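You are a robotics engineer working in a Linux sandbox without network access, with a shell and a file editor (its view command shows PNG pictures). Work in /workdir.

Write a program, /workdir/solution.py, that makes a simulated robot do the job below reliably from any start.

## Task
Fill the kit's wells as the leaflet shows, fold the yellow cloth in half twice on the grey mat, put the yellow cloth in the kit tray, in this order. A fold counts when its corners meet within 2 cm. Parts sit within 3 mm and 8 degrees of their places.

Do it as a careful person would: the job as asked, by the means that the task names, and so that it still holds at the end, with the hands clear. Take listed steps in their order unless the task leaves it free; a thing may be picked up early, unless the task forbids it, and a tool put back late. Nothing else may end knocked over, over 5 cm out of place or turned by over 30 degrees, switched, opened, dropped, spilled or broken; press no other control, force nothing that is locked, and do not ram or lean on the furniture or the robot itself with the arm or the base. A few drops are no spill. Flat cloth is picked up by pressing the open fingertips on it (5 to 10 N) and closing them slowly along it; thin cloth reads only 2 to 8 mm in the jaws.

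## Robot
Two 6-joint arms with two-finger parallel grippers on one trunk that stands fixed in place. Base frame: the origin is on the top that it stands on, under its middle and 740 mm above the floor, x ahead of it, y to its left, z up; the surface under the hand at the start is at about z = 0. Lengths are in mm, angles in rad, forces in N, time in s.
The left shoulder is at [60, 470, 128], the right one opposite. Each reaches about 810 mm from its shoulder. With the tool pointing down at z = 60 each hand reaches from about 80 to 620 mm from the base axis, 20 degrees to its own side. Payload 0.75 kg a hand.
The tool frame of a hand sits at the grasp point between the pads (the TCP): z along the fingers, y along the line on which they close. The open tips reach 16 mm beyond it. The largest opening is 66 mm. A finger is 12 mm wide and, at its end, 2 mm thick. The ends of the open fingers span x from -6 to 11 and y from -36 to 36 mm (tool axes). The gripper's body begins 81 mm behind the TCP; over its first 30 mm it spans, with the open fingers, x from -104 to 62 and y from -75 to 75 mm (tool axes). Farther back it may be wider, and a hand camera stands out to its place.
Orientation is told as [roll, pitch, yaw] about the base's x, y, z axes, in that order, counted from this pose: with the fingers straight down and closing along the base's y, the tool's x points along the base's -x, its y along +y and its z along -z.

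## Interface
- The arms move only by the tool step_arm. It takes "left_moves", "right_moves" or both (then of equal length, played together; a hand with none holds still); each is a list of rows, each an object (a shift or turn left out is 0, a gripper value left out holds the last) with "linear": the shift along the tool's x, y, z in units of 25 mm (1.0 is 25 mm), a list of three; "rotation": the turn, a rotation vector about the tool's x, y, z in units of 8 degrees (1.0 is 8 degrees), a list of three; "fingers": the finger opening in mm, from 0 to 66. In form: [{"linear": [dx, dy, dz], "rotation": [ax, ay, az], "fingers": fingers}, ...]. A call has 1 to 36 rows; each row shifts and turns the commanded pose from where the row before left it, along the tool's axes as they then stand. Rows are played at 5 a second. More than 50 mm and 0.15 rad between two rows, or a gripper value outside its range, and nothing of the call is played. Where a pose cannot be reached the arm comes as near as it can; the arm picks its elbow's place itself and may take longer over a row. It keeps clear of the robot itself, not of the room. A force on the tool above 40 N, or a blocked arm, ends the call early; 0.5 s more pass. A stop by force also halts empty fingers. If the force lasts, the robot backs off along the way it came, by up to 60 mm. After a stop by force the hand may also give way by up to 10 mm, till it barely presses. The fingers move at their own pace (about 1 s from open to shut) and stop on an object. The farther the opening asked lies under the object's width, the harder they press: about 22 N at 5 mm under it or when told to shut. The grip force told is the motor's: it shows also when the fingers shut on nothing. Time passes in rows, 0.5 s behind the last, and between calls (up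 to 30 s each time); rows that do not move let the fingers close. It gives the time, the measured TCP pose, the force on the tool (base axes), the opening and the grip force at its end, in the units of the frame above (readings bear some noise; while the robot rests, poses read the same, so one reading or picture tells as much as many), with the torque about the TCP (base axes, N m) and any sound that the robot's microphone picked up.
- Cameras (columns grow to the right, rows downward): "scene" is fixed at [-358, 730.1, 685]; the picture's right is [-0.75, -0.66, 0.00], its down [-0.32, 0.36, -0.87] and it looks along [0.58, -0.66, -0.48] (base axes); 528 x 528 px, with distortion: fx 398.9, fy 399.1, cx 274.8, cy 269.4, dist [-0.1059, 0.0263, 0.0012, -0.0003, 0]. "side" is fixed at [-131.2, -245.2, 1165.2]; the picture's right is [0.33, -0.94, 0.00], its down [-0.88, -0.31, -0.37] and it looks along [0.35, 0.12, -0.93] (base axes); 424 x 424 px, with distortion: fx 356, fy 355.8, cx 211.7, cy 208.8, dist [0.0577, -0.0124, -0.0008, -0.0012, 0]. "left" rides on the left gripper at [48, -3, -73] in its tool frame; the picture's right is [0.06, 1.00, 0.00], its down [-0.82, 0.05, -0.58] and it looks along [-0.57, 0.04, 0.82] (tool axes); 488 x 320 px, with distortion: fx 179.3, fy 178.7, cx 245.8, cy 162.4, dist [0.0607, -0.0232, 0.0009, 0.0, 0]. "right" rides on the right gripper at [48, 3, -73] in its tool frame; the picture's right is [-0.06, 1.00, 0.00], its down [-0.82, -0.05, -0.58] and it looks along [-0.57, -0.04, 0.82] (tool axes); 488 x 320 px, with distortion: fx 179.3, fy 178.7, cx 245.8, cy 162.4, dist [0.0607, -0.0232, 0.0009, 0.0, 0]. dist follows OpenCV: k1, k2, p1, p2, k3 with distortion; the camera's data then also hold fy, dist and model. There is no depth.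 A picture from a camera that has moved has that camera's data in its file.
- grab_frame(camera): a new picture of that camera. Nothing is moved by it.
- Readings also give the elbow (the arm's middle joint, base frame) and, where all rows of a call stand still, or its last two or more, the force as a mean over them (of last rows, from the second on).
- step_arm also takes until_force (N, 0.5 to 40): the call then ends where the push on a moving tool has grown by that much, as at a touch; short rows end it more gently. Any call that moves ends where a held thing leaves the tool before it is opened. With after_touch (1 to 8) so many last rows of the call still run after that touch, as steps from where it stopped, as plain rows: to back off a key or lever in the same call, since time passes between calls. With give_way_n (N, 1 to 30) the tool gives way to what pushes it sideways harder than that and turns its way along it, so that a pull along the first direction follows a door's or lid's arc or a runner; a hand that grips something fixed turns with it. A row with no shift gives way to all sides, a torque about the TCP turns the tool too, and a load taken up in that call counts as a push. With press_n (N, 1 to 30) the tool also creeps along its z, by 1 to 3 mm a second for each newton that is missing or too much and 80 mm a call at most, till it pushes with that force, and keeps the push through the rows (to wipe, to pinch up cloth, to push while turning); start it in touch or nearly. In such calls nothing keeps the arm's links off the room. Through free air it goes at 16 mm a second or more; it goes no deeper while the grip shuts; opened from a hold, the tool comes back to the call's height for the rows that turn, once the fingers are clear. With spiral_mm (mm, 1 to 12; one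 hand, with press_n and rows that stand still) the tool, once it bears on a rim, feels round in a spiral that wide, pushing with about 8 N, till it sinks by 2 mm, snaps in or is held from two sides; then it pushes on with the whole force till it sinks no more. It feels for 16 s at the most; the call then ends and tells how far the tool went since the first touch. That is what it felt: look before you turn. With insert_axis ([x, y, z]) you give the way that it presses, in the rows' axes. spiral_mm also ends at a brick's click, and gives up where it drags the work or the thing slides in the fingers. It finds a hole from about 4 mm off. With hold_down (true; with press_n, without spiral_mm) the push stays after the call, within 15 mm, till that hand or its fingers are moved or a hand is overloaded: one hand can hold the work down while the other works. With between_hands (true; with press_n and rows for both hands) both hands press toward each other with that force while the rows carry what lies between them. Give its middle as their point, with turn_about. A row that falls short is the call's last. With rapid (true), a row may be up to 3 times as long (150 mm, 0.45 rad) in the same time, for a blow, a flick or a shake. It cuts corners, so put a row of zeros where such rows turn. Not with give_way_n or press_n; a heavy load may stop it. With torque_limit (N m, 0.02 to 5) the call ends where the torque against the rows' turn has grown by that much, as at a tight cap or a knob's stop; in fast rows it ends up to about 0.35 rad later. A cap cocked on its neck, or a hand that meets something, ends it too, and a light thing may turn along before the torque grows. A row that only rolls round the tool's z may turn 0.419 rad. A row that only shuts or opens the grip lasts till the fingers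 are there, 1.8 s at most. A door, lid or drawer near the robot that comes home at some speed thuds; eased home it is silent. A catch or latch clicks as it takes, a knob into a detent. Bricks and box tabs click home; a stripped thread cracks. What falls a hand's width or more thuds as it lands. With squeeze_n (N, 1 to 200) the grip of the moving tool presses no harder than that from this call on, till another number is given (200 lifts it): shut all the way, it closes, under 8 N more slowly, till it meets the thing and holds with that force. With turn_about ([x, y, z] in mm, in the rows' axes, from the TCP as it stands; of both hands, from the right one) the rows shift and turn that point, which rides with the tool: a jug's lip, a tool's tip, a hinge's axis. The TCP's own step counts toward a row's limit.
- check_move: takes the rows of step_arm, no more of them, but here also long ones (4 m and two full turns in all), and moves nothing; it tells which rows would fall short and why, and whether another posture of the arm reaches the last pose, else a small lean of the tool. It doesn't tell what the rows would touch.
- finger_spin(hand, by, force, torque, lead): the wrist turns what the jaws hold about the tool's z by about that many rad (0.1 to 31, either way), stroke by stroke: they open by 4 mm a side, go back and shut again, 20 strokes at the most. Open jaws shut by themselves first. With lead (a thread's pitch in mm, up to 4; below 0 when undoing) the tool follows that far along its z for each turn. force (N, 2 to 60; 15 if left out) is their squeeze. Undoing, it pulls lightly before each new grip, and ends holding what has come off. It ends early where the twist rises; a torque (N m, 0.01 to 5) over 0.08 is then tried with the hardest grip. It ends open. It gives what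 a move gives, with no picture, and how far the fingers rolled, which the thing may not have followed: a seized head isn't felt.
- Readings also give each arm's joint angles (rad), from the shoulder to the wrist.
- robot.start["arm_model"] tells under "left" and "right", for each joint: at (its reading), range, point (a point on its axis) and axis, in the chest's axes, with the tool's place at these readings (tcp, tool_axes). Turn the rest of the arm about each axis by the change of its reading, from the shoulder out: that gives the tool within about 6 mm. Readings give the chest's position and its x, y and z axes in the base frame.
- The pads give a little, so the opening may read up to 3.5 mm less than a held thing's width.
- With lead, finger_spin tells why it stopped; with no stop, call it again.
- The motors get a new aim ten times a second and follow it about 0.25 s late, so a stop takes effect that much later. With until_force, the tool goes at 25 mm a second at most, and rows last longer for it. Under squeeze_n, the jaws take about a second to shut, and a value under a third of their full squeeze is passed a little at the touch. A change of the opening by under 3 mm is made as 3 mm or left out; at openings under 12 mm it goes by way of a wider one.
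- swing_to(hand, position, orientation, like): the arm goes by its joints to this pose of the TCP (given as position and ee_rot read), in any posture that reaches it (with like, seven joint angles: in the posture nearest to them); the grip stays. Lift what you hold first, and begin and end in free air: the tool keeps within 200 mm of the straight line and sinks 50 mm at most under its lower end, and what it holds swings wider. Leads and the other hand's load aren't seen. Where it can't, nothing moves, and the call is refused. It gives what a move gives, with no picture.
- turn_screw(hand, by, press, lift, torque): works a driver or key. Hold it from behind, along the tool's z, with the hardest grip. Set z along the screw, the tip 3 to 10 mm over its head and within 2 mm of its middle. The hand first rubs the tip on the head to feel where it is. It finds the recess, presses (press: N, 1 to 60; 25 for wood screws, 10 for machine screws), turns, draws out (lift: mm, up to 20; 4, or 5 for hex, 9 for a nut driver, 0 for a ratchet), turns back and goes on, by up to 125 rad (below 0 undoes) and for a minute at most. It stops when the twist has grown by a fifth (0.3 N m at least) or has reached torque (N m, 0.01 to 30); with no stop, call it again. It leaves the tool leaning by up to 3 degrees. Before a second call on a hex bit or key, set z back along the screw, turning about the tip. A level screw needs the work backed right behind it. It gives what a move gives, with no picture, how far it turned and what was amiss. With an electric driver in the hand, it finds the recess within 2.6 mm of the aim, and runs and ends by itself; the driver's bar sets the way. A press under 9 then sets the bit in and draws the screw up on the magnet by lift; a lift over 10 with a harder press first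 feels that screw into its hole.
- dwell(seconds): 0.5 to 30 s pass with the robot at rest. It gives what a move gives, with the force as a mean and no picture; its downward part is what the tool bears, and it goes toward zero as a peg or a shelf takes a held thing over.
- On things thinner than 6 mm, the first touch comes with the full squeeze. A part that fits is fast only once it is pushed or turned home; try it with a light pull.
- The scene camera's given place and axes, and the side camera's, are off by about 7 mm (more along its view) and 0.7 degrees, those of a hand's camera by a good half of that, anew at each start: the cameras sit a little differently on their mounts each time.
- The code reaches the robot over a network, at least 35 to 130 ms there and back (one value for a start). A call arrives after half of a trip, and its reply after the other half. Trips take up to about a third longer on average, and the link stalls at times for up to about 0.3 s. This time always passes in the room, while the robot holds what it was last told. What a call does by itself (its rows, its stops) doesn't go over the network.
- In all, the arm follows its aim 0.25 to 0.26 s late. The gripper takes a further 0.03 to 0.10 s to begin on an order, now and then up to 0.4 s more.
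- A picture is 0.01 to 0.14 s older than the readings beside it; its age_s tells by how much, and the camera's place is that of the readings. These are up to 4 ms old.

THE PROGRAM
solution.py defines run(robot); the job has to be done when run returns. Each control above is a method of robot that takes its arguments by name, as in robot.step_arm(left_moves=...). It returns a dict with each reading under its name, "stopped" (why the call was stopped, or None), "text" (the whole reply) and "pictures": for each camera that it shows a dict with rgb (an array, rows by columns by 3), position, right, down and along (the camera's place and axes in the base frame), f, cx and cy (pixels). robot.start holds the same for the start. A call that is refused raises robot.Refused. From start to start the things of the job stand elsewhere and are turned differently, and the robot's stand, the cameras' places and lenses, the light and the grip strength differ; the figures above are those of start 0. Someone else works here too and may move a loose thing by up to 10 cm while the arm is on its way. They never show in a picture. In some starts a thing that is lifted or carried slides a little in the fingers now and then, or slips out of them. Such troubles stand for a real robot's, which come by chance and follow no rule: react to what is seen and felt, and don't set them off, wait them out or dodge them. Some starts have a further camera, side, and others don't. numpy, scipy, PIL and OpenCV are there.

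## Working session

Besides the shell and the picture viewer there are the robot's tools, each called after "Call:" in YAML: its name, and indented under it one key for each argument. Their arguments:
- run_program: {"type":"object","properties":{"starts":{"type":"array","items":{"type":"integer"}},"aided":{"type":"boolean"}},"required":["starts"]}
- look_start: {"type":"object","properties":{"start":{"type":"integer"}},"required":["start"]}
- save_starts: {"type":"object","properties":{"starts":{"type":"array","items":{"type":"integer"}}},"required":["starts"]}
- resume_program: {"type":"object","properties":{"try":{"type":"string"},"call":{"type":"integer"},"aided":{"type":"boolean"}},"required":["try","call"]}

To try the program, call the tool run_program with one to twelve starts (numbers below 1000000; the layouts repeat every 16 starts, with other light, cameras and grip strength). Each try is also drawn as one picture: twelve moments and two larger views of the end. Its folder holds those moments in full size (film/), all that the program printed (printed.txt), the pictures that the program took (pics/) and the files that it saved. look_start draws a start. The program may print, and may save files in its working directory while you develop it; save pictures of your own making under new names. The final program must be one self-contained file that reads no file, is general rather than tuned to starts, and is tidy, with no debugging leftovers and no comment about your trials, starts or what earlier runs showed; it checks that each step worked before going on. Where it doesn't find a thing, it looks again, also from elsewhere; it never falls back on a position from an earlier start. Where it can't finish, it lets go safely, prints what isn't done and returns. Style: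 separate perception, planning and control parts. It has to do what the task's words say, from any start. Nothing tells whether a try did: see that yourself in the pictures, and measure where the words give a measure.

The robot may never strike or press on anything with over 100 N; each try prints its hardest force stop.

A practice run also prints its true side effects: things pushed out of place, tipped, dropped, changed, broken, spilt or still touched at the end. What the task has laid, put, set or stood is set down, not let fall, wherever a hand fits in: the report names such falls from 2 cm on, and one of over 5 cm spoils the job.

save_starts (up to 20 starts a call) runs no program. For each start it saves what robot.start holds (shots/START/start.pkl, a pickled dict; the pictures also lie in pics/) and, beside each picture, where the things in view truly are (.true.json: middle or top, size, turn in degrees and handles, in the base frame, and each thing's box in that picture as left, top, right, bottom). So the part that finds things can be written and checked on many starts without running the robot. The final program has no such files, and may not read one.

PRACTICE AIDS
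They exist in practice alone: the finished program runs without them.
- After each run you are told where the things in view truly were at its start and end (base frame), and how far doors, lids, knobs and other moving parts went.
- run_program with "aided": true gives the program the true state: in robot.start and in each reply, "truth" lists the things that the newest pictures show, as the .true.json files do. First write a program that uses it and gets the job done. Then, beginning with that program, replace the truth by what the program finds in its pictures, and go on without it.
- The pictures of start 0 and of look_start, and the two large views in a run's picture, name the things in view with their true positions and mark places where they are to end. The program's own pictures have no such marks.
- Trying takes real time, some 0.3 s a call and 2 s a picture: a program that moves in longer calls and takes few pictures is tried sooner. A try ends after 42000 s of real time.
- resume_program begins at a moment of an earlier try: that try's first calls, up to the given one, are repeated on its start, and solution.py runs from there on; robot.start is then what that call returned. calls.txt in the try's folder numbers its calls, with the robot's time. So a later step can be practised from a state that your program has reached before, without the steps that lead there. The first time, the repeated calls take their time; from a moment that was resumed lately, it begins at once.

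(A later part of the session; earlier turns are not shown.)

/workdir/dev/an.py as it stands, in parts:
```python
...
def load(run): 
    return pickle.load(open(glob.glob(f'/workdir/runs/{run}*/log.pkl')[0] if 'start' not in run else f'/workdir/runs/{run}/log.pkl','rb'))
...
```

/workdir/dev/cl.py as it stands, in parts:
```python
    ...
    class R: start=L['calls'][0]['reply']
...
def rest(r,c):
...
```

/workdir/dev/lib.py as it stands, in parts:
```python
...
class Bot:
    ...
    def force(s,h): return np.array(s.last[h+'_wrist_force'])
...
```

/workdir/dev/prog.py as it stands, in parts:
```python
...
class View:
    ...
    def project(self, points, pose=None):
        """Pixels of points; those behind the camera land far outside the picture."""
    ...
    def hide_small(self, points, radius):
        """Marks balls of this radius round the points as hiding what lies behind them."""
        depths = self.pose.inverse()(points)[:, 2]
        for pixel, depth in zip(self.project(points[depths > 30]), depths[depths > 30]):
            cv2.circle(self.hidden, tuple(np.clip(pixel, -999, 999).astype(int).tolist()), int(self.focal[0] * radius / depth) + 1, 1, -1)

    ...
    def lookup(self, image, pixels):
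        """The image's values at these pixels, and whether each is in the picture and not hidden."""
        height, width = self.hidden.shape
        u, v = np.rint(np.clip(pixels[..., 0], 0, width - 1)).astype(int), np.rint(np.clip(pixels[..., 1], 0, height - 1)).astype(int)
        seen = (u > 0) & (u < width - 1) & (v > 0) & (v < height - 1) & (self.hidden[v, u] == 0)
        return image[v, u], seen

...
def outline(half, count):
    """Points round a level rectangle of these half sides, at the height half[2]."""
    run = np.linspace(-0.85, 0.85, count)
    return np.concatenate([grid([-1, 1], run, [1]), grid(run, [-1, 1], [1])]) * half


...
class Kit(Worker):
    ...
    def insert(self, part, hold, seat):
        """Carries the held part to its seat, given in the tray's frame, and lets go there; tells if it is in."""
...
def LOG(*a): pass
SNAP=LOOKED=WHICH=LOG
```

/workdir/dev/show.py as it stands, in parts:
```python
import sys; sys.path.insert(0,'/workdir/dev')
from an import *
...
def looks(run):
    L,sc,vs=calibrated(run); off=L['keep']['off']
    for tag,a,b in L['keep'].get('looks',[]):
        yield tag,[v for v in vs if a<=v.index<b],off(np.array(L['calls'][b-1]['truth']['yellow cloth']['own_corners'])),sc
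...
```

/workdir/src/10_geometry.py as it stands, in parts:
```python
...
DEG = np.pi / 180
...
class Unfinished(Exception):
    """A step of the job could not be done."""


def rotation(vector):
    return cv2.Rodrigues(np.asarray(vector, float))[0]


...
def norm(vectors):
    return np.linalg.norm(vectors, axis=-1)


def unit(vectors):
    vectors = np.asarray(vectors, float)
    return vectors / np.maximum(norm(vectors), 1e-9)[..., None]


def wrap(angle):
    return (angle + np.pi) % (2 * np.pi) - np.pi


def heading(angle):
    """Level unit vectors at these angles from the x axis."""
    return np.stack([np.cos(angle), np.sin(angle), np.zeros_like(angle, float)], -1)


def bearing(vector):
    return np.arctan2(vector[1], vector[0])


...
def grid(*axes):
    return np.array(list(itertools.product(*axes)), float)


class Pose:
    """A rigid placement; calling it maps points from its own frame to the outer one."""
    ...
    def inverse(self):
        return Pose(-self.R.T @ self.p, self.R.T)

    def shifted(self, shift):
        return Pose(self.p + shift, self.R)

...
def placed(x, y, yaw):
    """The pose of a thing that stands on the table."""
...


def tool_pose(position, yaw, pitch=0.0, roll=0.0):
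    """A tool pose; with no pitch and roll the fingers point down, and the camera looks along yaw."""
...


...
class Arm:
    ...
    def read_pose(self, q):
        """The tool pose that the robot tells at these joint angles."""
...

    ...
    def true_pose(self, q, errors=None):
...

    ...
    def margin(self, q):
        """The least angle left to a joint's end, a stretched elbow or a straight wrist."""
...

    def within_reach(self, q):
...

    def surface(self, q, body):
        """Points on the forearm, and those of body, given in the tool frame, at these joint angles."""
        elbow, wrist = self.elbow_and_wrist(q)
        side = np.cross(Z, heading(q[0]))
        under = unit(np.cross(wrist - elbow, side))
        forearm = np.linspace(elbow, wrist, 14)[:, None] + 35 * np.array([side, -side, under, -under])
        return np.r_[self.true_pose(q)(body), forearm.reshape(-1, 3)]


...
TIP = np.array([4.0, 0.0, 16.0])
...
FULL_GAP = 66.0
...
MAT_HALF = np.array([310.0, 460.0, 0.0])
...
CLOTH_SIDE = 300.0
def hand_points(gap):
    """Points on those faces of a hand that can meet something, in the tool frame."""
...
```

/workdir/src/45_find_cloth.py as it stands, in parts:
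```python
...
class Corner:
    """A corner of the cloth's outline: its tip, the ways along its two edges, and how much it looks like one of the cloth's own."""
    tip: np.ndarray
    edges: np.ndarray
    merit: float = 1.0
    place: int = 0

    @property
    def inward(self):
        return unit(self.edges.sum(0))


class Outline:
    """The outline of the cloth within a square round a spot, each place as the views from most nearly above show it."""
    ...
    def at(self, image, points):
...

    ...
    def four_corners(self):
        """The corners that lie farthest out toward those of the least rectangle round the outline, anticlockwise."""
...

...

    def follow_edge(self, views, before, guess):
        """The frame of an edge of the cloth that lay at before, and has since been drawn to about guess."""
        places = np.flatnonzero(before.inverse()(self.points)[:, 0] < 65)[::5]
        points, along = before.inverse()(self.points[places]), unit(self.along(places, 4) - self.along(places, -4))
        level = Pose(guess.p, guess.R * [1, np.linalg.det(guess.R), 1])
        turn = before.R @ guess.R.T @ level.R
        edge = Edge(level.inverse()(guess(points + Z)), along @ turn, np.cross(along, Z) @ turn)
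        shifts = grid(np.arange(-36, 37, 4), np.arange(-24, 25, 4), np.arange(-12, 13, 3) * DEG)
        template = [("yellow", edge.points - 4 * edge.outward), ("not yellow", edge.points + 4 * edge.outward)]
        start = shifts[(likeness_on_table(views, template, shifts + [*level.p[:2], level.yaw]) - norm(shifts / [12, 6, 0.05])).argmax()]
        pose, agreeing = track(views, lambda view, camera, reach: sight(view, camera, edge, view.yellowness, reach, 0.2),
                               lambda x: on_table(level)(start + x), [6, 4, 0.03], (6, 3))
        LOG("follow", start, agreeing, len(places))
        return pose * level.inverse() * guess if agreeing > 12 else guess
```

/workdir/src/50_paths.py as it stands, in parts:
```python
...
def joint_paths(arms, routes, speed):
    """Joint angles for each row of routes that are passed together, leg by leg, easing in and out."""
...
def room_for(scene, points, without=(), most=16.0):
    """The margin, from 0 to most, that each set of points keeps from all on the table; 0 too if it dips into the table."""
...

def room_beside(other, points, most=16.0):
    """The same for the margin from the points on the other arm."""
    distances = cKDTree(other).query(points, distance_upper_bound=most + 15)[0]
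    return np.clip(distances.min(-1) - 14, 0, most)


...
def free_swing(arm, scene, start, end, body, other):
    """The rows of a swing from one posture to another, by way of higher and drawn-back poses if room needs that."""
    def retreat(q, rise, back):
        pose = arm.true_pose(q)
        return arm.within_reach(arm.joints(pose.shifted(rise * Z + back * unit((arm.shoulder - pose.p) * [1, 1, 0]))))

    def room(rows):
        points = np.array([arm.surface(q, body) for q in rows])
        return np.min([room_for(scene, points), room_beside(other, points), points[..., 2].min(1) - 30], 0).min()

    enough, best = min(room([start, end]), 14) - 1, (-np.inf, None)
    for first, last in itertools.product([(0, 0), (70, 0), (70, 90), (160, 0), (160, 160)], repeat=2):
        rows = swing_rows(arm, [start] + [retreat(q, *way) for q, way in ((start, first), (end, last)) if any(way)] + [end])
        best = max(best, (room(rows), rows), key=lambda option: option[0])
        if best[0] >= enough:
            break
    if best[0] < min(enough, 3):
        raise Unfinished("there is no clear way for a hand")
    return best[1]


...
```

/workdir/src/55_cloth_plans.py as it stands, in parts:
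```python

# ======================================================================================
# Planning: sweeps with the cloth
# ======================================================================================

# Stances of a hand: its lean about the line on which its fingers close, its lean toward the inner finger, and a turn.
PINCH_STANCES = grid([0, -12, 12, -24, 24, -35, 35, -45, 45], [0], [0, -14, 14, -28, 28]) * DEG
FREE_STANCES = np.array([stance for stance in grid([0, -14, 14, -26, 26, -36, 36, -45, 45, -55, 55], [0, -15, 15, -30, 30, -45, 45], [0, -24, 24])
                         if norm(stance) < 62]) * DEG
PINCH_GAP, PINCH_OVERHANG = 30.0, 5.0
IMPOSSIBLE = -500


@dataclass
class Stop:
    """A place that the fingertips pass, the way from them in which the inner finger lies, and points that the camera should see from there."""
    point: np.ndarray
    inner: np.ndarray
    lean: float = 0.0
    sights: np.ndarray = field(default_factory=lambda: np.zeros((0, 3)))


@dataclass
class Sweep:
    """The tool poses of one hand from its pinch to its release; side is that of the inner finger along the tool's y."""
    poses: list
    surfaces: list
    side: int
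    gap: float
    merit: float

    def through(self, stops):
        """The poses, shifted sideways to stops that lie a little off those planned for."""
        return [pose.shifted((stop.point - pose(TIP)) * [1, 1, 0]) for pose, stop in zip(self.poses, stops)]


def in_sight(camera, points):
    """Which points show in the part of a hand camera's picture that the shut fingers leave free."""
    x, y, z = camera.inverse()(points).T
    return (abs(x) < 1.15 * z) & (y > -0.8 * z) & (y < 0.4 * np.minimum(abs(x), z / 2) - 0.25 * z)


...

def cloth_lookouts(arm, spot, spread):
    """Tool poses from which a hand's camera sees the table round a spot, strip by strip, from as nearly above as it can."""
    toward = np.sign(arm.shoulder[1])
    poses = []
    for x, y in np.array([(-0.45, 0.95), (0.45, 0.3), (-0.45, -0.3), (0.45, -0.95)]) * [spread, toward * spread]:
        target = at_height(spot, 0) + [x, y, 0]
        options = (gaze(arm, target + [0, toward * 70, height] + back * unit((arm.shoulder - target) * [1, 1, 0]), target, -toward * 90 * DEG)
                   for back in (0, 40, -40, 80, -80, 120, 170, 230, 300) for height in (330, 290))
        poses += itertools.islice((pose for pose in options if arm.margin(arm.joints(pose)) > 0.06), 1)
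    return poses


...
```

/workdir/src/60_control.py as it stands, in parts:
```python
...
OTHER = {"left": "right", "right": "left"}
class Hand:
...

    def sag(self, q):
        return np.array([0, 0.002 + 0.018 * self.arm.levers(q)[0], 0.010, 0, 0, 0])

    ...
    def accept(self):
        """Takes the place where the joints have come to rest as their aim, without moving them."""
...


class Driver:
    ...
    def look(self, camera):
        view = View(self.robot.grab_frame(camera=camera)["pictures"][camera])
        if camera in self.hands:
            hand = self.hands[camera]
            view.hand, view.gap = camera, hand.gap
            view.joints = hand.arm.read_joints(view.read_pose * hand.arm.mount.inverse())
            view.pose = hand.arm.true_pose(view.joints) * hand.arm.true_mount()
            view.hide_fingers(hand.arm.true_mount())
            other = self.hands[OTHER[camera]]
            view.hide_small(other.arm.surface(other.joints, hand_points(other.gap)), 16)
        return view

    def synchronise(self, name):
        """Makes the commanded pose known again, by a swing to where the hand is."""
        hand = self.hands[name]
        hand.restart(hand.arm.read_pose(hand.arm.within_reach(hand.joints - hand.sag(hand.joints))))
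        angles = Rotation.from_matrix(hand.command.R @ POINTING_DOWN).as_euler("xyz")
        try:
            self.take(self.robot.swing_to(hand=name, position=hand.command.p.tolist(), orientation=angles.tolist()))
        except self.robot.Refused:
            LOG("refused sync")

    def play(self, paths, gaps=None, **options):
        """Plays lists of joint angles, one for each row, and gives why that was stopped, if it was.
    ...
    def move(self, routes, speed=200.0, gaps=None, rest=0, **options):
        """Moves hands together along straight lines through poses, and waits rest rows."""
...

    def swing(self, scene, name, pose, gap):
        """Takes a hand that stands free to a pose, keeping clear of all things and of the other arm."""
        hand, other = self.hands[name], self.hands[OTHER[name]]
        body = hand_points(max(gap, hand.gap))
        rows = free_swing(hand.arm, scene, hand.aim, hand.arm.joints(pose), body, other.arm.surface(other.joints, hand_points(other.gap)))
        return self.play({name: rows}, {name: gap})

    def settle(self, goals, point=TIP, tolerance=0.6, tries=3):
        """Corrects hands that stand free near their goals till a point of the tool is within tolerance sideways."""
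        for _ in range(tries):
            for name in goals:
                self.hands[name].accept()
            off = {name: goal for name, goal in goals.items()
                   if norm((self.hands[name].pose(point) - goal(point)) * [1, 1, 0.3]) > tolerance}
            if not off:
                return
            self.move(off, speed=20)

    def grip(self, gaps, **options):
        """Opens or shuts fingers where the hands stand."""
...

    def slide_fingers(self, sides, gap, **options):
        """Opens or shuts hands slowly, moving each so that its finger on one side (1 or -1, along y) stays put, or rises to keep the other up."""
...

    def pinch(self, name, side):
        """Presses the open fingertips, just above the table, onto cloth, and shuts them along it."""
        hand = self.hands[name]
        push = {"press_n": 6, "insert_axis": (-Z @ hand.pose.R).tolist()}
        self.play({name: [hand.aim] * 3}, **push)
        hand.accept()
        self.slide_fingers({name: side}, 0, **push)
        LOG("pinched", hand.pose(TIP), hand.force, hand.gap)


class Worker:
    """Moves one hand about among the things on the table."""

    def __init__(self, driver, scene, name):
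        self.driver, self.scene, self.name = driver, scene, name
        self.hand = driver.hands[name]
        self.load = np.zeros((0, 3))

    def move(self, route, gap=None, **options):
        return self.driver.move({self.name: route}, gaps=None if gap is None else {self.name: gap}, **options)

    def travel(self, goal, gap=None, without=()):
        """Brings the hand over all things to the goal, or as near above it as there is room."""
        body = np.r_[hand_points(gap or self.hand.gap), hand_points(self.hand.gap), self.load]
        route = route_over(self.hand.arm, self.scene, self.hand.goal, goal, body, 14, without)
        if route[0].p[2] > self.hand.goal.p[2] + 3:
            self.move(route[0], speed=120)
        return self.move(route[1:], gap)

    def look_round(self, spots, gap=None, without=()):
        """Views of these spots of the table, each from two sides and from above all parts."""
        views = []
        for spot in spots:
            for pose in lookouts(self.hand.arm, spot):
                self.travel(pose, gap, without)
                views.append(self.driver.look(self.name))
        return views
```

```bash
cd /workdir && python3 - <<'E'
import re
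s=open('src/45_find_cloth.py').read()
s=s[:s.index('    def follow_edge')]
s+='''    def foothold(self, tip, inner, gap):
        """The place nearest to a corner at which both fingertips, open by gap along inner, stand on the cloth; None if there is none."""
        axes = np.array([inner, np.cross(Z, inner)])
        places = tip + grid(np.arange(10, 75, 1.5), np.arange(-45, 46, 1.5)) @ axes
        feet = np.r_[[(-gap / 2 - 7, 0)], grid([-gap / 2, gap / 2], [-13, 13])] @ axes
        return min(places[self.at(self.mask, places[:, None] + feet).all(1)], key=lambda place: norm(place - tip), default=None)

    def frame(self, way):
        """A frame amid the four corners, with x along the sides that run most nearly in this way, and the half lengths of the sides."""
        tips = np.array([corner.tip for corner in self.four_corners()])
        sides = np.roll(tips, -1, 0) - tips
        sides = np.roll(sides, -(unit(sides) @ way).argmax(), 0)
        along, across = (sides[0] - sides[2]) / 4, (sides[1] - sides[3]) / 4
        return placed(*tips.mean(0)[:2], bearing(along + np.cross(across, Z))), np.array([norm(along), norm(across)])

    def has_moved(self, view):
        """Whether a view shows bare table well inside the outline."""
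        inside = np.argwhere(cv2.erode(self.mask, np.ones((21, 21)))[::4, ::4])[:, ::-1] * 4
        values, seen = view.lookup(view.yellowness, view.project(self.origin + np.c_[inside, np.zeros(len(inside))]))
        LOG("bare", seen.sum(), (values[seen] < 0.12).sum())
        return (values[seen] < 0.12).sum() > 25 + 0.03 * seen.sum()
'''
open('src/45_find_cloth.py','w').write(s)

s=open('src/10_geometry.py').read()
s=s.replace('''    def surface(self, q, body):
        """Points on the forearm, and those of body, given in the tool frame, at these joint angles."""
''','''    def surfaces(self, q, body):
        """Points on the forearm and those of body, given in the tool frame: where they truly are, and where the robot takes them to be."""
''').replace('''        return np.r_[self.true_pose(q)(body), forearm.reshape(-1, 3)]
''','''        return np.array([np.r_[pose(body), forearm.reshape(-1, 3)] for pose in (self.true_pose(q), self.read_pose(q))])
''')
open('src/10_geometry.py','w').write(s)

s=open('src/50_paths.py').read()
s=s.replace('''def room_beside(other, points, most=16.0):
    """The same for the margin from the points on the other arm."""
    distances = cKDTree(other).query(points, distance_upper_bound=most + 15)[0]
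    return np.clip(distances.min(-1) - 14, 0, most)
''','''def room_beside(other, surfaces, most=16.0):
    """The same for the margin of each of an arm's surfaces from the other arm's, both as they are and as the robot takes them."""
    distances = [cKDTree(other[kind]).query(surfaces[..., kind, :, :], distance_upper_bound=most + 15)[0].min(-1) for kind in (0, 1)]
    return np.clip(np.min(distances, 0) - 14, 0, most)
''')
s=s.replace('''    def retreat(q, rise, back):
        pose = arm.true_pose(q)
        return arm.within_reach(arm.joints(pose.shifted(rise * Z + back * unit((arm.shoulder - pose.p) * [1, 1, 0]))))

    def room(rows):
        points = np.array([arm.surface(q, body) for q in rows])
        return np.min([room_for(scene, points), room_beside(other, points), points[..., 2].min(1) - 30], 0).min()

    enough, best = min(room([start, end]), 14) - 1, (-np.inf, None)
    for first, last in itertools.product([(0, 0), (70, 0), (70, 90), (160, 0), (160, 160)], repeat=2):
''','''    def retreat(q, rise, back, ahead):
        pose = arm.true_pose(q)
        return arm.within_reach(arm.joints(pose.shifted(rise * Z + ahead * X + back * unit((arm.shoulder - pose.p) * [1, 1, 0]))))

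    def room(rows):
        surfaces = np.array([arm.surfaces(q, body) for q in rows])
        return np.min([room_for(scene, surfaces[:, 0]), room_beside(other, surfaces), surfaces[:, 0, :, 2].min(1) - 30], 0).min()

    enough, best = min(room([start, end]), 14) - 1, (-np.inf, None)
    for first, last in sorted(itertools.product([(0, 0, 0), (70, 0, 0), (70, 90, 0), (160, 0, 0), (160, 160, 0), (60, 40, 120)], repeat=2), key=np.sum):
''').replace('''raise Unfinished("there is no clear way for a hand")''','''raise Hindered("there is no clear way for a hand")''')
open('src/50_paths.py','w').write(s)

s=open('src/10_geometry.py').read()
s=s.replace('''    """A step of the job could not be done."""
''','''    """A step of the job could not be done."""


class Hindered(Unfinished):
    """A move could not be made as planned; another may do."""
''')
open('src/10_geometry.py','w').write(s)

s=open('src/60_control.py').read()
s=s.replace('''            other = self.hands[OTHER[camera]]
            view.hide_small(other.arm.surface(other.joints, hand_points(other.gap)), 16)
''','''            view.hide_small(self.hands[OTHER[camera]].surfaces[0], 16)
''').replace('''        hand, other = self.hands[name], self.hands[OTHER[name]]
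        body = hand_points(max(gap, hand.gap))
        rows = free_swing(hand.arm, scene, hand.aim, hand.arm.joints(pose), body, other.arm.surface(other.joints, hand_points(other.gap)))
''','''        hand = self.hands[name]
        rows = free_swing(hand.arm, scene, hand.aim, hand.arm.joints(pose), hand_points(max(gap, hand.gap)), self.hands[OTHER[name]].surfaces)
''').replace('''    def sag(self, q):''','''    @property
    def surfaces(self):
        return self.arm.surfaces(self.joints, hand_points(self.gap))

    def sag(self, q):''')
a=s.index('    def pinch(self'); b=s.index('class Worker')
s=s[:a]+'''    def press(self, names, force):
        """Presses fingertips that stand just above the table onto it."""
        self.play({name: [self.hands[name].aim] * 4 for name in names}, press_n=force)
        for name in names:
            self.hands[name].accept()


'''+s[b:]
open('src/60_control.py','w').write(s)

old=open('old/55_scoop.py').read()
tail=old[old.index('def cloth_lookouts'):]
open('src/55_cloth_plans.py','w').write('''

# ======================================================================================
# Planning: sweeps with the cloth
# ======================================================================================

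# How a hand may lean: about the line on which its fingers close, and toward the inner finger.
PINCH_LEANS = grid([0, -7, 7, -14, 14, -21, 21, -28, 28], [0]) * DEG
FREE_LEANS = np.array([lean for lean in grid([0, -7, 7, -14, 14, -21, 21, -28, 28, -38, 38, -50, 50], [0, -15, 15, -30, 30, -45, 45])
                       if norm(lean) < 60]) * DEG
HOVER = 90.0
IMPOSSIBLE = -500


class P_:
    gap, fold_gap, stow_gap = 40, 44, 44
    height, release = 4, 0
    inset1, inset2, offset1, offset2, height1, height2, lean1, lean2 = 20, 18, 0, 0, 7, 9, 0, 0
    hands2 = 2
    stow_inset, stow_keep, stow_press, stow_height = 16, 1, 7, 10
    rounds = 8


@dataclass
class Stop:
    """A place that the fingertips pass and the way from them in which the inner finger lies.

    The hand may turn from that way by play, and should lean toward the inner finger by lean.
    """
    point: np.ndarray
    inner: np.ndarray
    play: float = 0.0
    lean: float = 0.0


@dataclass
class Sweep:
    """The tool poses of one hand from its pinch to its release; side is that of the inner finger along the tool's y."""
    poses: list
    surfaces: list
    side: int
    gap: float
    merit: float


def rate(room, ease=1.0):
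    """What it costs to have this little room round an arm, and this little ease in its joints."""
    return room - 16 + 30 * np.minimum(ease - 0.3, 0) - 1e3 * ((room < 2) | (ease < 0.04))


class Choices:
    """All ways in which a hand can stand at each of its stops, and how good they are by room and reach."""

    def __init__(self, arm, scene, stops, gap, side):
        self.side, self.gap, self.stages = side, gap, []
        for stop in stops:
            body = hand_points(gap if stop is stops[0] else 8)
            if stop is stops[-1] and self.stages:
                body = np.r_[body, hand_points(gap)[::2] - side * 22 * Y]
            stances = np.array([(*lean, turn) for lean in (FREE_LEANS if self.stages else PINCH_LEANS) for turn in {0, -stop.play, stop.play}])
            yaw = bearing(side * stop.inner) - np.pi / 2
            poses = [tool_pose(stop.point, yaw + turn, pitch, -side * toward) * Pose(-TIP) for pitch, toward, turn in stances]
            poses = [pose.shifted(max(0.1 - pose(hand_points(8))[:, 2].min(), 0) * Z) for pose in poses]
            joints = np.array([arm.joints(pose) for pose in poses])
            ease = np.array([arm.margin(q) for q in joints])
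            kept = np.flatnonzero(ease >= min(0.04, ease.max()))
            poses, surfaces = [poses[index] for index in kept], np.array([arm.surfaces(q, body) for q in joints[kept]])
            merit = rate(self.room(scene, surfaces), ease[kept]) - 5 * norm((stances[kept] - [0, stop.lean, 0]) * [1, 1.5, 3])
            if not self.stages:
                above = [arm.joints(pose.shifted(HOVER * Z)) for pose in poses]
                merit += rate(self.room(scene, np.array([arm.surfaces(q, body) for q in above])), np.array([arm.margin(q) for q in above])) / 2
                merit -= 20 * stances[kept, 0] ** 2
            self.stages.append((poses, joints[kept], surfaces, merit, stances[kept, 0]))

    @staticmethod
    def room(scene, surfaces):
        return room_for(scene, np.maximum(surfaces[:, 0], [-np.inf, -np.inf, 0]))

    def best(self, stiffness, others=None):
        """The best sweep, if twisting the cloth costs stiffness and the other arm has these surfaces at the stops."""
        totals, trails, last = np.zeros(1), [[]], None
        for index, (_, joints, surfaces, merit, pitches) in enumerate(self.stages):
            if others is not None:
                merit = merit + rate(room_beside(others[index], surfaces))
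            table = totals[:, None] + merit
            if last is not None:
                steps = abs(last[0][:, None] - joints)[..., 3:].max(-1)
                table = table - 6 * steps - 1e3 * (steps > 2.6) - stiffness * abs(last[1][:, None] - pitches)
            totals, trails, last = table.max(0), [trails[before] + [choice] for choice, before in enumerate(table.argmax(0))], (joints, pitches)
        chosen = list(zip(self.stages, trails[totals.argmax()]))
        return Sweep([stage[0][choice] for stage, choice in chosen], [stage[2][choice] for stage, choice in chosen],
                     self.side, self.gap, totals.max())


def merit_of(sweeps):
    return sum(sweep.merit for sweep in sweeps.values())


def best_sweeps(arms, scene, stops, gap, stiffness):
    """The best way to take one hand, or both together, through their stops, leaning as room and reach need."""
    choices = {name: [Choices(arms[name], scene, own, gap, side) for side in (1, -1)] for name, own in stops.items()}

    def best(name, others=None):
        return max((choice.best(stiffness, others) for choice in choices[name]), key=lambda sweep: sweep.merit)

    alone = {name: best(name) for name in stops}
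    if len(stops) == 1 or merit_of(alone) < IMPOSSIBLE:
        return alone
    plans = []
    for first, second in itertools.permutations(stops):
        plan = {first: best(first, [[stop.point + np.outer(np.arange(0, 240, 20), Z)] * 2 for stop in stops[second]])}
        for name, other in ((second, first), (first, second), (second, first)):
            plan[name] = best(name, plan[other].surfaces)
        plans.append(plan)
    return max(plans, key=merit_of)


def is_clear_between(arms, scene, sweeps):
    """Whether there is room and reach on the legs from stop to stop too."""
    paths = joint_paths(arms, {name: sweep.poses for name, sweep in sweeps.items()}, 200)
    surfaces = {name: np.array([arms[name].surfaces(q, hand_points(8)) for q in path]) for name, path in paths.items()}
    if len(sweeps) == 2 and min(room_beside(*pair) for pair in zip(*surfaces.values())) <= 0:
        return False
    return all(Choices.room(scene, surfaces[name]).min() > 0 and min(map(arms[name].margin, path)) > -0.1 for name, path in paths.items())


def plan_sweeps(arms, scene, stops, gap, stiffness=0.0):
    """The sweeps through the stops; None if there is no room or reach for them."""
    for part in ({name: own[:1] for name, own in stops.items()}, stops):
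        sweeps = best_sweeps(arms, scene, part, gap, stiffness)
        if merit_of(sweeps) < IMPOSSIBLE:
            return None
    if not is_clear_between(arms, scene, sweeps):
        LOG("not clear between")
        return None
    return sweeps


# ======================================================================================
# Planning: spreading the cloth
# ======================================================================================

def turning(start, end, share):
    return heading(bearing(start) + share * wrap(bearing(end) - bearing(start)))


def place_for_square(scene):
    """Where on the mat the cloth can lie flat, with room for the hands beyond its far edge."""
    border = np.r_[outline(np.array([CLOTH_SIDE / 2, CLOTH_SIDE / 2, 5]) / 0.85, 30).clip(-CLOTH_SIDE / 2, CLOTH_SIDE / 2),
                   grid([CLOTH_SIDE / 2 + 28], np.linspace(-170, 170, 12), [5])]
    squares = [placed(*place) for place in grid(np.arange(170, 231, 5), np.arange(165, 206, 5), np.array([0, -4, -8]) * DEG)]
    return max(squares, key=lambda square: room_for(scene, square(border), most=18) - 0.1 * norm(square.p - [230, 165, 0]) + 20 * square.yaw)


def drag_stops(pinch, goal):
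    """Stops that draw the cloth over the table by one corner."""
    back = unit(pinch.point - goal)
    inner = heading(bearing(back) + np.clip(wrap(bearing(pinch.inner) - bearing(back)), -30 * DEG, 30 * DEG))
    return [pinch, Stop(pinch.point - 15 * back + 30 * Z, pinch.inner, 15 * DEG), Stop((pinch.point + goal) / 2 + 30 * Z, inner, 15 * DEG),
            Stop(goal + 25 * back + 25 * Z, inner, 15 * DEG), Stop(goal + P_.height * Z, inner, 15 * DEG)]


def drag_options(outline, scene, square):
    """Corners and goals to draw them to, those first that open the cloth most and bring its far side within reach."""
    goals = square(grid([-135, -70, 0, 70, 125], [-190, -140, 140, 190], [0]))
    options = []
    for corner, goal in itertools.product(outline.corners(), goals[(abs(scene.mat.inverse()(goals)) < MAT_HALF + [-70, -20, 1]).all(1)]):
        way, length = unit(goal - corner.tip), norm(goal - corner.tip)
        trail = np.linspace(corner.tip, goal, 12)[:, None] + np.linspace(80, 15, 12)[:, None, None] * np.array([[-1], [0], [1]]) * np.cross(Z, way)
        if length > 40 and room_for(scene, trail.reshape(-1, 3) + 15 * Z) > 0:
            drawn_out = min(((goal - outline.points) @ way).max(), 400) / 400
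            options.append((corner.merit + 0.6 * way @ unit(corner.tip - outline.centre) - 0.6 * way @ corner.inward + 2 * drawn_out
                            + square.inverse()(goal)[0] / 400, corner, goal))
    return [option[1:] for option in sorted(options, key=lambda option: -option[0])]


def plan_drag(arms, scene, outline, square, skip):
    """The sweep that draws the cloth out by one corner, the best but for skip; None if there is none."""
    for corner, goal in drag_options(outline, scene, square)[skip:40]:
        point = outline.foothold(corner.tip, corner.inward, P_.gap)
        for name in arms if point is not None else ():
            sweeps = plan_sweeps(arms, scene, {name: drag_stops(Stop(point, corner.inward, 15 * DEG), goal)}, P_.gap)
            if sweeps:
                LOG("DRAG", name, corner.tip, goal, WHICH(corner))
                return sweeps
    return None


def edge_options(outline):
    """Pairs of corners to lift the cloth by, anticlockwise, those first that are likeliest to be the ends of one of its edges.

    Each comes with whether that is sure.
    """
    corners, options = outline.corners(), []
    for first, second in itertools.permutations(corners, 2):
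        arc, chord = (second.place - first.place) % len(outline.points), norm(second.tip - first.tip)
        if arc <= len(outline.points) / 2 and 190 < chord < 345:
            passed = max([c.merit for c in corners if 0 < (c.place - first.place) % len(outline.points) < arc], default=0)
            straight, whole = np.exp(-((arc - chord) / 30) ** 2), np.exp(-((arc - CLOTH_SIDE) / 25) ** 2)
            sure = min(first.merit, second.merit) > 0.25 and straight > 0.5 and whole > 0.5
            options.append((first.merit + second.merit + straight + whole - 0.5 * passed + 2 * sure, first, second, sure))
    return [option[1:] for option in sorted(options, key=lambda option: -option[0])]


def spread_stops(pinches, square, way):
    """Stops that lift the cloth till it hangs from both hands, and lay it out along the square's x (way 1) or against it (-1).

    Along x it ends flat on the square; against x there is room only for the part that touches down first.
    """
    ends = np.array([pinches[name].point for name in ("right", "left")])
    across, half, stops = unit(ends[1] - ends[0]), norm(ends[1] - ends[0]) / 2, {}
    inner = np.sign(pinches["left"].inner @ np.cross(across, Z)) * square.R[:, 0]
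    last = CLOTH_SIDE / 2 - P_.gap - 7
    path = ([(-165, 315), (-150, 245), (-10, 110), (last - 40, 25), (last, P_.height)] if way > 0 else
            [(140, 340), (130, 280), (15, 125), (-65, 40), (-85, 10)])
    for name, side in (("right", -1), ("left", 1)):
        pinch, shift = pinches[name], -20 * (way < 0)
        halfway = (ends.mean(0) + square([path[0][0], shift, 0])) / 2 + side * (half - 4) * turning(across, square.R[:, 1], 0.5)
        stops[name] = [pinch, Stop(pinch.point - side * 3 * across + 70 * Z, pinch.inner, 20 * DEG),
                       Stop(halfway + 220 * Z, turning(pinch.inner, inner, 0.5), 20 * DEG)]
        stops[name] += [Stop(square([x, side * half + shift, z]), inner, 20 * DEG * (z > 50 or way < 0)) for x, z in path]
    return stops


def plan_spread(arms, scene, outline, square, skip):
    """The sweeps that spread the cloth by a pair of corners, the best but for skip, and whether it should then be flat; None if there are none."""
    for first, second, sure in edge_options(outline)[skip:6]:
        inner = np.cross(Z, unit(second.tip - first.tip))
        points = [outline.foothold(corner.tip, inner, P_.gap) for corner in (first, second)]
        if any(point is None for point in points) or norm(points[0] - points[1]) < 160:
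            continue
        for way, names in ((1 if sure else -1, ("right", "left")), (-1, ("left", "right"))):
            pinches = {name: Stop(point, inner) for name, point in zip(names, points)}
            sweeps = unit(pinches["left"].point - pinches["right"].point) @ square.R[:, 1] > -0.2 and plan_sweeps(
                arms, scene, spread_stops(pinches, square, way), P_.gap)
            if sweeps:
                LOG("SPREAD", way, sure, round(merit_of(sweeps)), names, [(c.tip[:2], WHICH(c)) for c in (first, second)])
                return sweeps, way > 0
    return None


# ======================================================================================
# Planning: folding the cloth
# ======================================================================================

def laying_stops(line, spots, hang, laid, height, lean=0.0, clear=20.0):
    """Stops that pinch the cloth at spots along a frame's y, lift it till it hangs, and lay it down behind another frame."""
    stops = {}
    for name, y in spots.items():
        slack = y - np.sign(y)
        stops[name] = [Stop(line(y * Y), -line.R[:, 0]), Stop(line([0, slack, hang + clear]), -line.R[:, 0])]
        stops[name] += [Stop(laid([x, slack, z]), -laid.R[:, 0], 0, share * lean)
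                        for x, z, share in ((-hang - 40, hang + clear, 0), (-hang - 20, hang - 12, 0), (-70, 42, 0.6), (0, height, 1))]
    return stops


def plan_fold(arms, scene, outline, first):
    """The sweeps that pinch the cloth along its middle, so that its halves hang together, and lay it down so; None if there are none."""
    line, (_, half) = outline.frame(X if first else Y)
    hang = (CLOTH_SIDE - P_.fold_gap) / 2
    if first:
        line, spots = line * Pose(-P_.offset1 * X), {"right": P_.inset1 - half, "left": half - P_.inset1}
        places = [placed(x, y, 0) for x in (265, 250, 235) for y in (80, 95)]
    else:
        line, spots = line * Pose(-P_.offset2 * X), {"right": half - P_.inset2, "left": P_.inset2 - half} if P_.hands2 == 2 else {"right": 0}
        places = [placed(x, y, np.pi / 2) for x in (205, 190, 220) for y in (85, 100)]
    for laid in places:
        stops = laying_stops(line, spots, hang, laid, *((P_.height1, P_.lean1) if first else (P_.height2, P_.lean2)))
        sweeps = plan_sweeps(arms, scene, stops, P_.fold_gap, 20)
        if sweeps:
            LOG("FOLD", laid.p, round(merit_of(sweeps)), {n: np.round(s.poses[0].R[:, 2] * 100) for n, s in sweeps.items()})
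            return sweeps
    return None


def plan_stow(arms, scene, outline, laid):
    """The sweep that lifts the folded cloth by its thick edge and lays it down behind a frame."""
    line, (half, _) = outline.frame(Y)
    stops = laying_stops(line * Pose((half - P_.stow_inset) * X), {"right": 0}, 115, laid, P_.stow_height, 0, 60)
    return plan_sweeps(arms, scene, stops, P_.stow_gap, 20)


'''+tail)

open('src/84_cloth.py','w').write('''

# ======================================================================================
# The job: the cloth
# ======================================================================================

PARKS = {"left": tool_pose([300, 400, 230], -60 * DEG), "right": tool_pose([260, -330, 230], 45 * DEG)}


class Grips:
    """The hands as they pinch, carry and release the cloth."""

    def __init__(self, driver, scene):
        self.driver, self.scene, self.hands = driver, scene, driver.hands

    def park(self, name):
        if norm(self.hands[name].goal.p - PARKS[name].p) > 30:
            self.driver.swing(self.scene, name, PARKS[name], FULL_GAP)

    def approach(self, sweeps, outline):
        """Brings the hands above their pinches; tells if the cloth still lies there."""
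        if "right" not in sweeps:
            self.park("right")
        elif norm((self.hands["left"].goal.p - sweeps["right"].poses[0].p)[:2]) < 300:
            self.park("left")
        for name in sorted(sweeps, reverse=True):
            self.driver.swing(self.scene, name, sweeps[name].poses[0].shifted(HOVER * Z), sweeps[name].gap)
        return not any([outline.has_moved(self.driver.look(name)) for name in sweeps])

    def pinch(self, sweeps, tolerance, keep=0, force=7):
        """Presses the open fingertips on the cloth and shuts them along it; tells if all hands hold it."""
        above = {name: sweep.poses[0].shifted(12 * Z) for name, sweep in sweeps.items()}
        self.driver.move({name: pose.shifted(20 * Z) for name, pose in above.items()}, speed=120)
        for name in sweeps:
            self.hands[name].accept()
        if self.driver.move(above, speed=50):
            raise Hindered("a hand met something")
        self.driver.settle(above, tolerance=tolerance, tries=4, upright=0)
        self.driver.press(sweeps, force)
        touched = {name: sweep.poses[0].inverse()(self.hands[name].pose(TIP)) - TIP for name, sweep in sweeps.items()}
        self.driver.slide_fingers({name: keep * sweep.side for name, sweep in sweeps.items()}, 0, press_n=force)
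        LOG("pinched", {name: (touched[name] * [1, -sweeps[name].side, -1], round(self.hands[name].force[2]), self.hands[name].gap) for name in sweeps})
        return self.hold(sweeps)

    def hold(self, names):
        return all(self.hands[name].gap > 0.7 for name in names)

    def carry(self, sweeps, first, last=None, speed=110):
        """Takes the hands through some of their stops together, to the end even if the cloth slips from one."""
        routes = {name: sweep.poses[first:last] for name, sweep in sweeps.items()}
        for _ in range(4):
            if not self.driver.move(routes, speed):
                return
            passed = min(np.argmin([norm(pose.p - self.hands[name].pose.p) for pose in route]) for name, route in routes.items())
            routes = {name: route[passed:] for name, route in routes.items()}

    def land(self, sweeps):
        """Corrects the height at which the hands have come to rest."""
        self.driver.settle({name: sweep.poses[-1] for name, sweep in sweeps.items()}, tolerance=1.5, tries=2, upright=1)
        LOG("landed", {name: (self.hands[name].pose(TIP) - sweep.poses[-1](TIP), self.hands[name].gap) for name, sweep in sweeps.items()})

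    def lift(self, names):
        self.driver.move({name: self.hands[name].goal.shifted(70 * Z) for name in names}, speed=80)

    def open_out(self, sweeps):
        """Opens the outer fingers, so that the pinched ridges lie flat again."""
        if P_.release == 1:
            self.driver.press(sweeps, 2)
        self.driver.slide_fingers({name: (P_.release != 2) * sweep.side for name, sweep in sweeps.items()}, P_.gap + 4)
        self.lift(sweeps)

    def draw_off(self, sweeps):
        """Opens the hands a little and draws them on, so that the pinched ridge falls over as a fold."""
        self.driver.grip(dict.fromkeys(sweeps, 14))
        self.driver.move({name: self.hands[name].goal.shifted(3 * Z - 30 * sweep.side * unit(sweep.poses[-1].R[:, 1] * [1, 1, 0]))
                          for name, sweep in sweeps.items()}, speed=60)
        self.lift(sweeps)


class Cloth:
    """Spreads and folds the cloth, and lays it in the tray."""

    def __init__(self, driver, scene, views):
        self.driver, self.scene, self.arms = driver, scene, driver.arms
        self.grips = Grips(driver, scene)
        self.square = place_for_square(scene)
        self.outline = Outline(views, scene, scene.mat.p, 500, 4)

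    def look(self, spot, spread, name="left"):
        """Finds the cloth's outline round a spot."""
        self.grips.park(OTHER[name])
        views = []
        for _ in range(3):
            for pose in cloth_lookouts(self.arms[name], spot, spread):
                self.driver.swing(self.scene, name, pose, FULL_GAP)
                views.append(self.driver.look(name))
            self.outline = Outline(views, self.scene, spot, 400, 2)
            if self.outline.sure.mean() > 0.97:
                break
            spot = self.outline.points[~self.outline.sure].mean(0)
        LOOKED(self, len(views))

    def is_flat(self):
        sides, stray = self.outline.sides()
        return sides.min() > 286 and sides.max() < 312 and stray < 12

    def take(self, sweeps, *manner):
        """Pinches the cloth; tells if all hands hold it, and else leaves them clear of it."""
        if not (sweeps and self.grips.approach(sweeps, self.outline)):
            return False
        if self.grips.pinch(sweeps, *manner):
            return True
        LOG("MISSED")
        self.driver.slide_fingers(dict.fromkeys(sweeps, 0), P_.gap)
        self.grips.lift(sweeps)
        return False

    def flatten(self):
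        """Draws the cloth out by one corner, then spreads it by two, till it lies flat."""
        failures = 0
        for _ in range(P_.rounds):
            if self.is_flat():
                return True
            spread = self.outline.area > 0.4 * CLOTH_SIDE ** 2 and plan_spread(self.arms, self.scene, self.outline, self.square, failures // 2)
            sweeps = spread[0] if spread else plan_drag(self.arms, self.scene, self.outline, self.square, failures // 2 * 5)
            failures += 1
            try:
                if self.take(sweeps, 2.0):
                    failures = 0
                    SNAP("open pinch", None, tuple(sweeps))
                    self.grips.carry(sweeps, 1, 4, speed=150)
                    SNAP("open hang", self.square, tuple(sweeps))
                    self.grips.carry(sweeps, 4)
                    self.grips.land(sweeps)
                    self.grips.open_out(sweeps)
            except Hindered as reason:
                LOG("HINDERED", reason)
                self.grips.lift(sweeps)
            self.look(self.square.p, 150)
        return self.is_flat()

    def lay(self, sweeps, tag, *manner):
        if not self.take(sweeps, *manner):
            return False
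        SNAP(tag + " pinch", placed(0, 0, 0), tuple(sweeps))
        self.grips.carry(sweeps, 1, 3, speed=100)
        SNAP(tag + " hang", placed(0, 0, 0), tuple(sweeps))
        self.grips.carry(sweeps, 3, speed=100)
        self.grips.land(sweeps)
        SNAP(tag + " land", placed(0, 0, 0), tuple(sweeps))
        self.grips.draw_off(sweeps)
        return True

    def fold(self, first):
        sweeps = plan_fold(self.arms, self.scene, self.outline, first)
        done = self.lay(sweeps, f"fold{2 - first}", 0.8)
        self.look(np.array([200, 80 if first else 30, 0]) if done else self.outline.centre, 90)
        return done
''')
s=open('src/60_control.py').read()
s=s.replace('''    def settle(self, goals, point=TIP, tolerance=0.6, tries=3):
        """Corrects hands that stand free near their goals till a point of the tool is within tolerance sideways."""
        for _ in range(tries):
            for name in goals:
                self.hands[name].accept()
            off = {name: goal for name, goal in goals.items()
                   if norm((self.hands[name].pose(point) - goal(point)) * [1, 1, 0.3]) > tolerance}
            if not off:
                return
            self.move(off, speed=20)
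''','''    def settle(self, goals, point=TIP, tolerance=0.6, tries=3, upright=0.3):
        """Corrects hands that stand free near their goals till a point of the tool is within tolerance; its height counts by upright."""
        for _ in range(tries):
            off = {}
            for name, goal in goals.items():
                self.hands[name].accept()
                miss = self.hands[name].pose(point) - goal(point)
                if norm(miss * [1, 1, upright]) > tolerance:
                    off[name] = goal if upright else goal.shifted(np.clip(miss[2], -3, 3) * Z)
            if not off:
                return
            self.move(off, speed=20)
''')
open('src/60_control.py','w').write(s)
E
python3 dev/build.py && grep -n "\.surface(" src/*.py dev/cl.py; cat > dev/plans.py <<'E'
import sys; sys.path.insert(0,'/workdir/dev')
from show import *
import time
# usage: plans.py index RUN... : what flatten would plan at the given look of each run
P.LOG=lambda *a: print('   ',*a)
for run in sys.argv[2:]:
    L=load(run); ls=list(looks(run)); arms=L['keep']['arms']
    for k in map(int,sys.argv[1].split(',')):
        if k>=len(ls): continue
        tag,vs,C,sc=ls[k]; sq=place_for_square(sc); o=Outline(vs,sc,sq.p,400,2); t=time.time()
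        def which(c):
            d=norm((C-c.tip)[:,:2]); return f'c{d.argmin()}@{d.min():.0f} m{c.merit:.2f}'
        P.WHICH=which; print(run,k,tag,round(o.area/900),sq.p[:2],[(which(a),which(b),s) for a,b,s in edge_options(o)[:2]])
        sp=o.area>.4*9e4 and plan_spread(arms,sc,o,sq,0)
        if not sp: plan_drag(arms,sc,o,sq,0)
        print('    t',round(time.time()-t,1))
E
python3 dev/plans.py 0,1 018_start33 018_start34 018_start35 018_start38 018_start39 018_start41 018_start42 018_start43 2>&1 | cut -c1-200
```

```text
018_start33 0 heap 23 [230. 165.] [('c2@81 m0.75', 'c3@5 m0.78', np.False_)]
    DRAG left [199.9 188.9   0. ] [355. 355.   0.] c3@5 m0.78
    t 2.7
018_start33 1 open 59 [230. 165.] [('c2@74 m0.39', 'c3@6 m0.64', np.True_), ('c3@6 m0.64', 'c0@3 m0.00', np.False_)]
    SPREAD 1 True -47 ('right', 'left') [(array([293.2, 103.9]), 'c2@74 m0.39'), (array([345.9, 383.7]), 'c3@6 m0.64')]
    t 10.5
018_start34 0 heap 23 [200. 195.] [('c2@79 m0.60', 'c3@3 m0.80', np.False_), ('c0@31 m0.47', 'c2@79 m0.60', np.False_)]
    DRAG left [273.7 183.    0. ] [325. 335.   0.] c3@3 m0.80
    t 3.3
018_start34 1 open 55 [200. 195.] [('c3@19 m0.65', 'c0@5 m0.57', np.True_), ('c2@80 m0.41', 'c3@19 m0.65', np.True_)]
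    SPREAD 1 True -70 ('right', 'left') [(array([369.8,  98.5]), 'c2@80 m0.41'), (array([396.8, 372.8]), 'c3@19 m0.65')]
    t 7.6
018_start35 0 heap 22 [230. 165.] [('c2@64 m0.23', 'c3@3 m0.90', np.False_)]
    DRAG left [280.4 198.6   0. ] [355. 355.   0.] c3@3 m0.90
    t 2.6
018_start35 1 open 63 [230. 165.] [('c2@1 m0.74', 'c3@7 m0.29', np.True_), ('c0@49 m0.01', 'c2@1 m0.74', np.False_)]
    SPREAD -1 False -51 ('left', 'right') [(array([351.1, 382.9]), 'c3@7 m0.29'), (array([155.2, 166.4]), 'c0@20 m0.20')]
    t 10.6
018_start38 0 heap 24 [225. 165.] [('c2@75 m0.67', 'c3@3 m0.91', np.False_), ('c3@3 m0.91', 'c2@43 m0.00', np.False_)]
    DRAG left [273.9 138.7   0. ] [350. 355.   0.] c3@3 m0.91
    t 3.4
018_start38 1 open 69 [225. 165.] [('c3@13 m0.18', 'c0@3 m0.88', np.False_), ('c0@3 m0.88', 'c1@48 m0.35', np.False_)]
    SPREAD -1 False -45 ('left', 'right') [(array([124.1, 271.1]), 'c0@3 m0.88'), (array([158.7,  77.4]), 'c1@48 m0.35')]
    t 13.2
018_start39 0 heap 27 [230. 165.] [('c2@30 m0.64', 'c3@3 m0.87', np.False_), ('c3@105 m0.05', 'c1@65 m0.77', np.False_)]
    DRAG left [284.6 181.8   0. ] [355. 355.   0.] c3@3 m0.87
    t 3.4
018_start39 1 open 64 [230. 165.] [('c2@3 m0.75', 'c3@10 m0.22', np.False_), ('c3@10 m0.22', 'c0@4 m0.15', np.False_)]
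    SPREAD -1 False -42 ('right', 'left') [(array([391.9,  60.4]), 'c2@3 m0.75'), (array([404.1, 338.1]), 'c3@10 m0.22')]
    t 13.1
018_start41 0 heap 22 [215. 175.] [('c2@72 m0.21', 'c3@4 m0.86', np.False_)]
    DRAG left [274.2 193.6   0. ] [340. 365.   0.] c3@4 m0.86
    t 3.4
018_start41 1 open 63 [215. 175.] [('c2@3 m0.76', 'c3@6 m0.51', np.True_), ('c0@44 m0.24', 'c2@3 m0.76', np.False_)]
    DRAG left [182.4 119.2   0. ] [145.  35.   0.] c1@3 m0.00
    t 4.3
018_start42 0 heap 19 [230. 165.] []
    DRAG left [201.1 143.9   0. ] [355. 355.   0.] c3@55 m0.55
    t 3.5
018_start42 1 open 66 [230. 165.] [('c3@3 m0.77', 'c0@18 m0.32', np.True_), ('c1@1 m0.92', 'c2@41 m0.95', np.False_)]
    SPREAD -1 False -43 ('right', 'left') [(array([364.4, 117.9]), 'c2@41 m0.95'), (array([390.7, 372.9]), 'c3@3 m0.77')]
    t 13.4
018_start43 0 heap 21 [230. 165.] []
    DRAG left [187.9 129.9   0. ] [355. 355.   0.] c3@3 m0.76
    t 3.4
018_start43 1 open 59 [230. 165.] [('c3@3 m0.32', 'c0@9 m0.08', np.False_), ('c1@4 m0.81', 'c2@72 m0.26', np.False_)]
    SPREAD -1 False -38 ('right', 'left') [(array([128. ,  40.1]), 'c1@4 m0.81'), (array([321.9, 184.7]), 'c2@72 m0.26')]
    t 10.6
```

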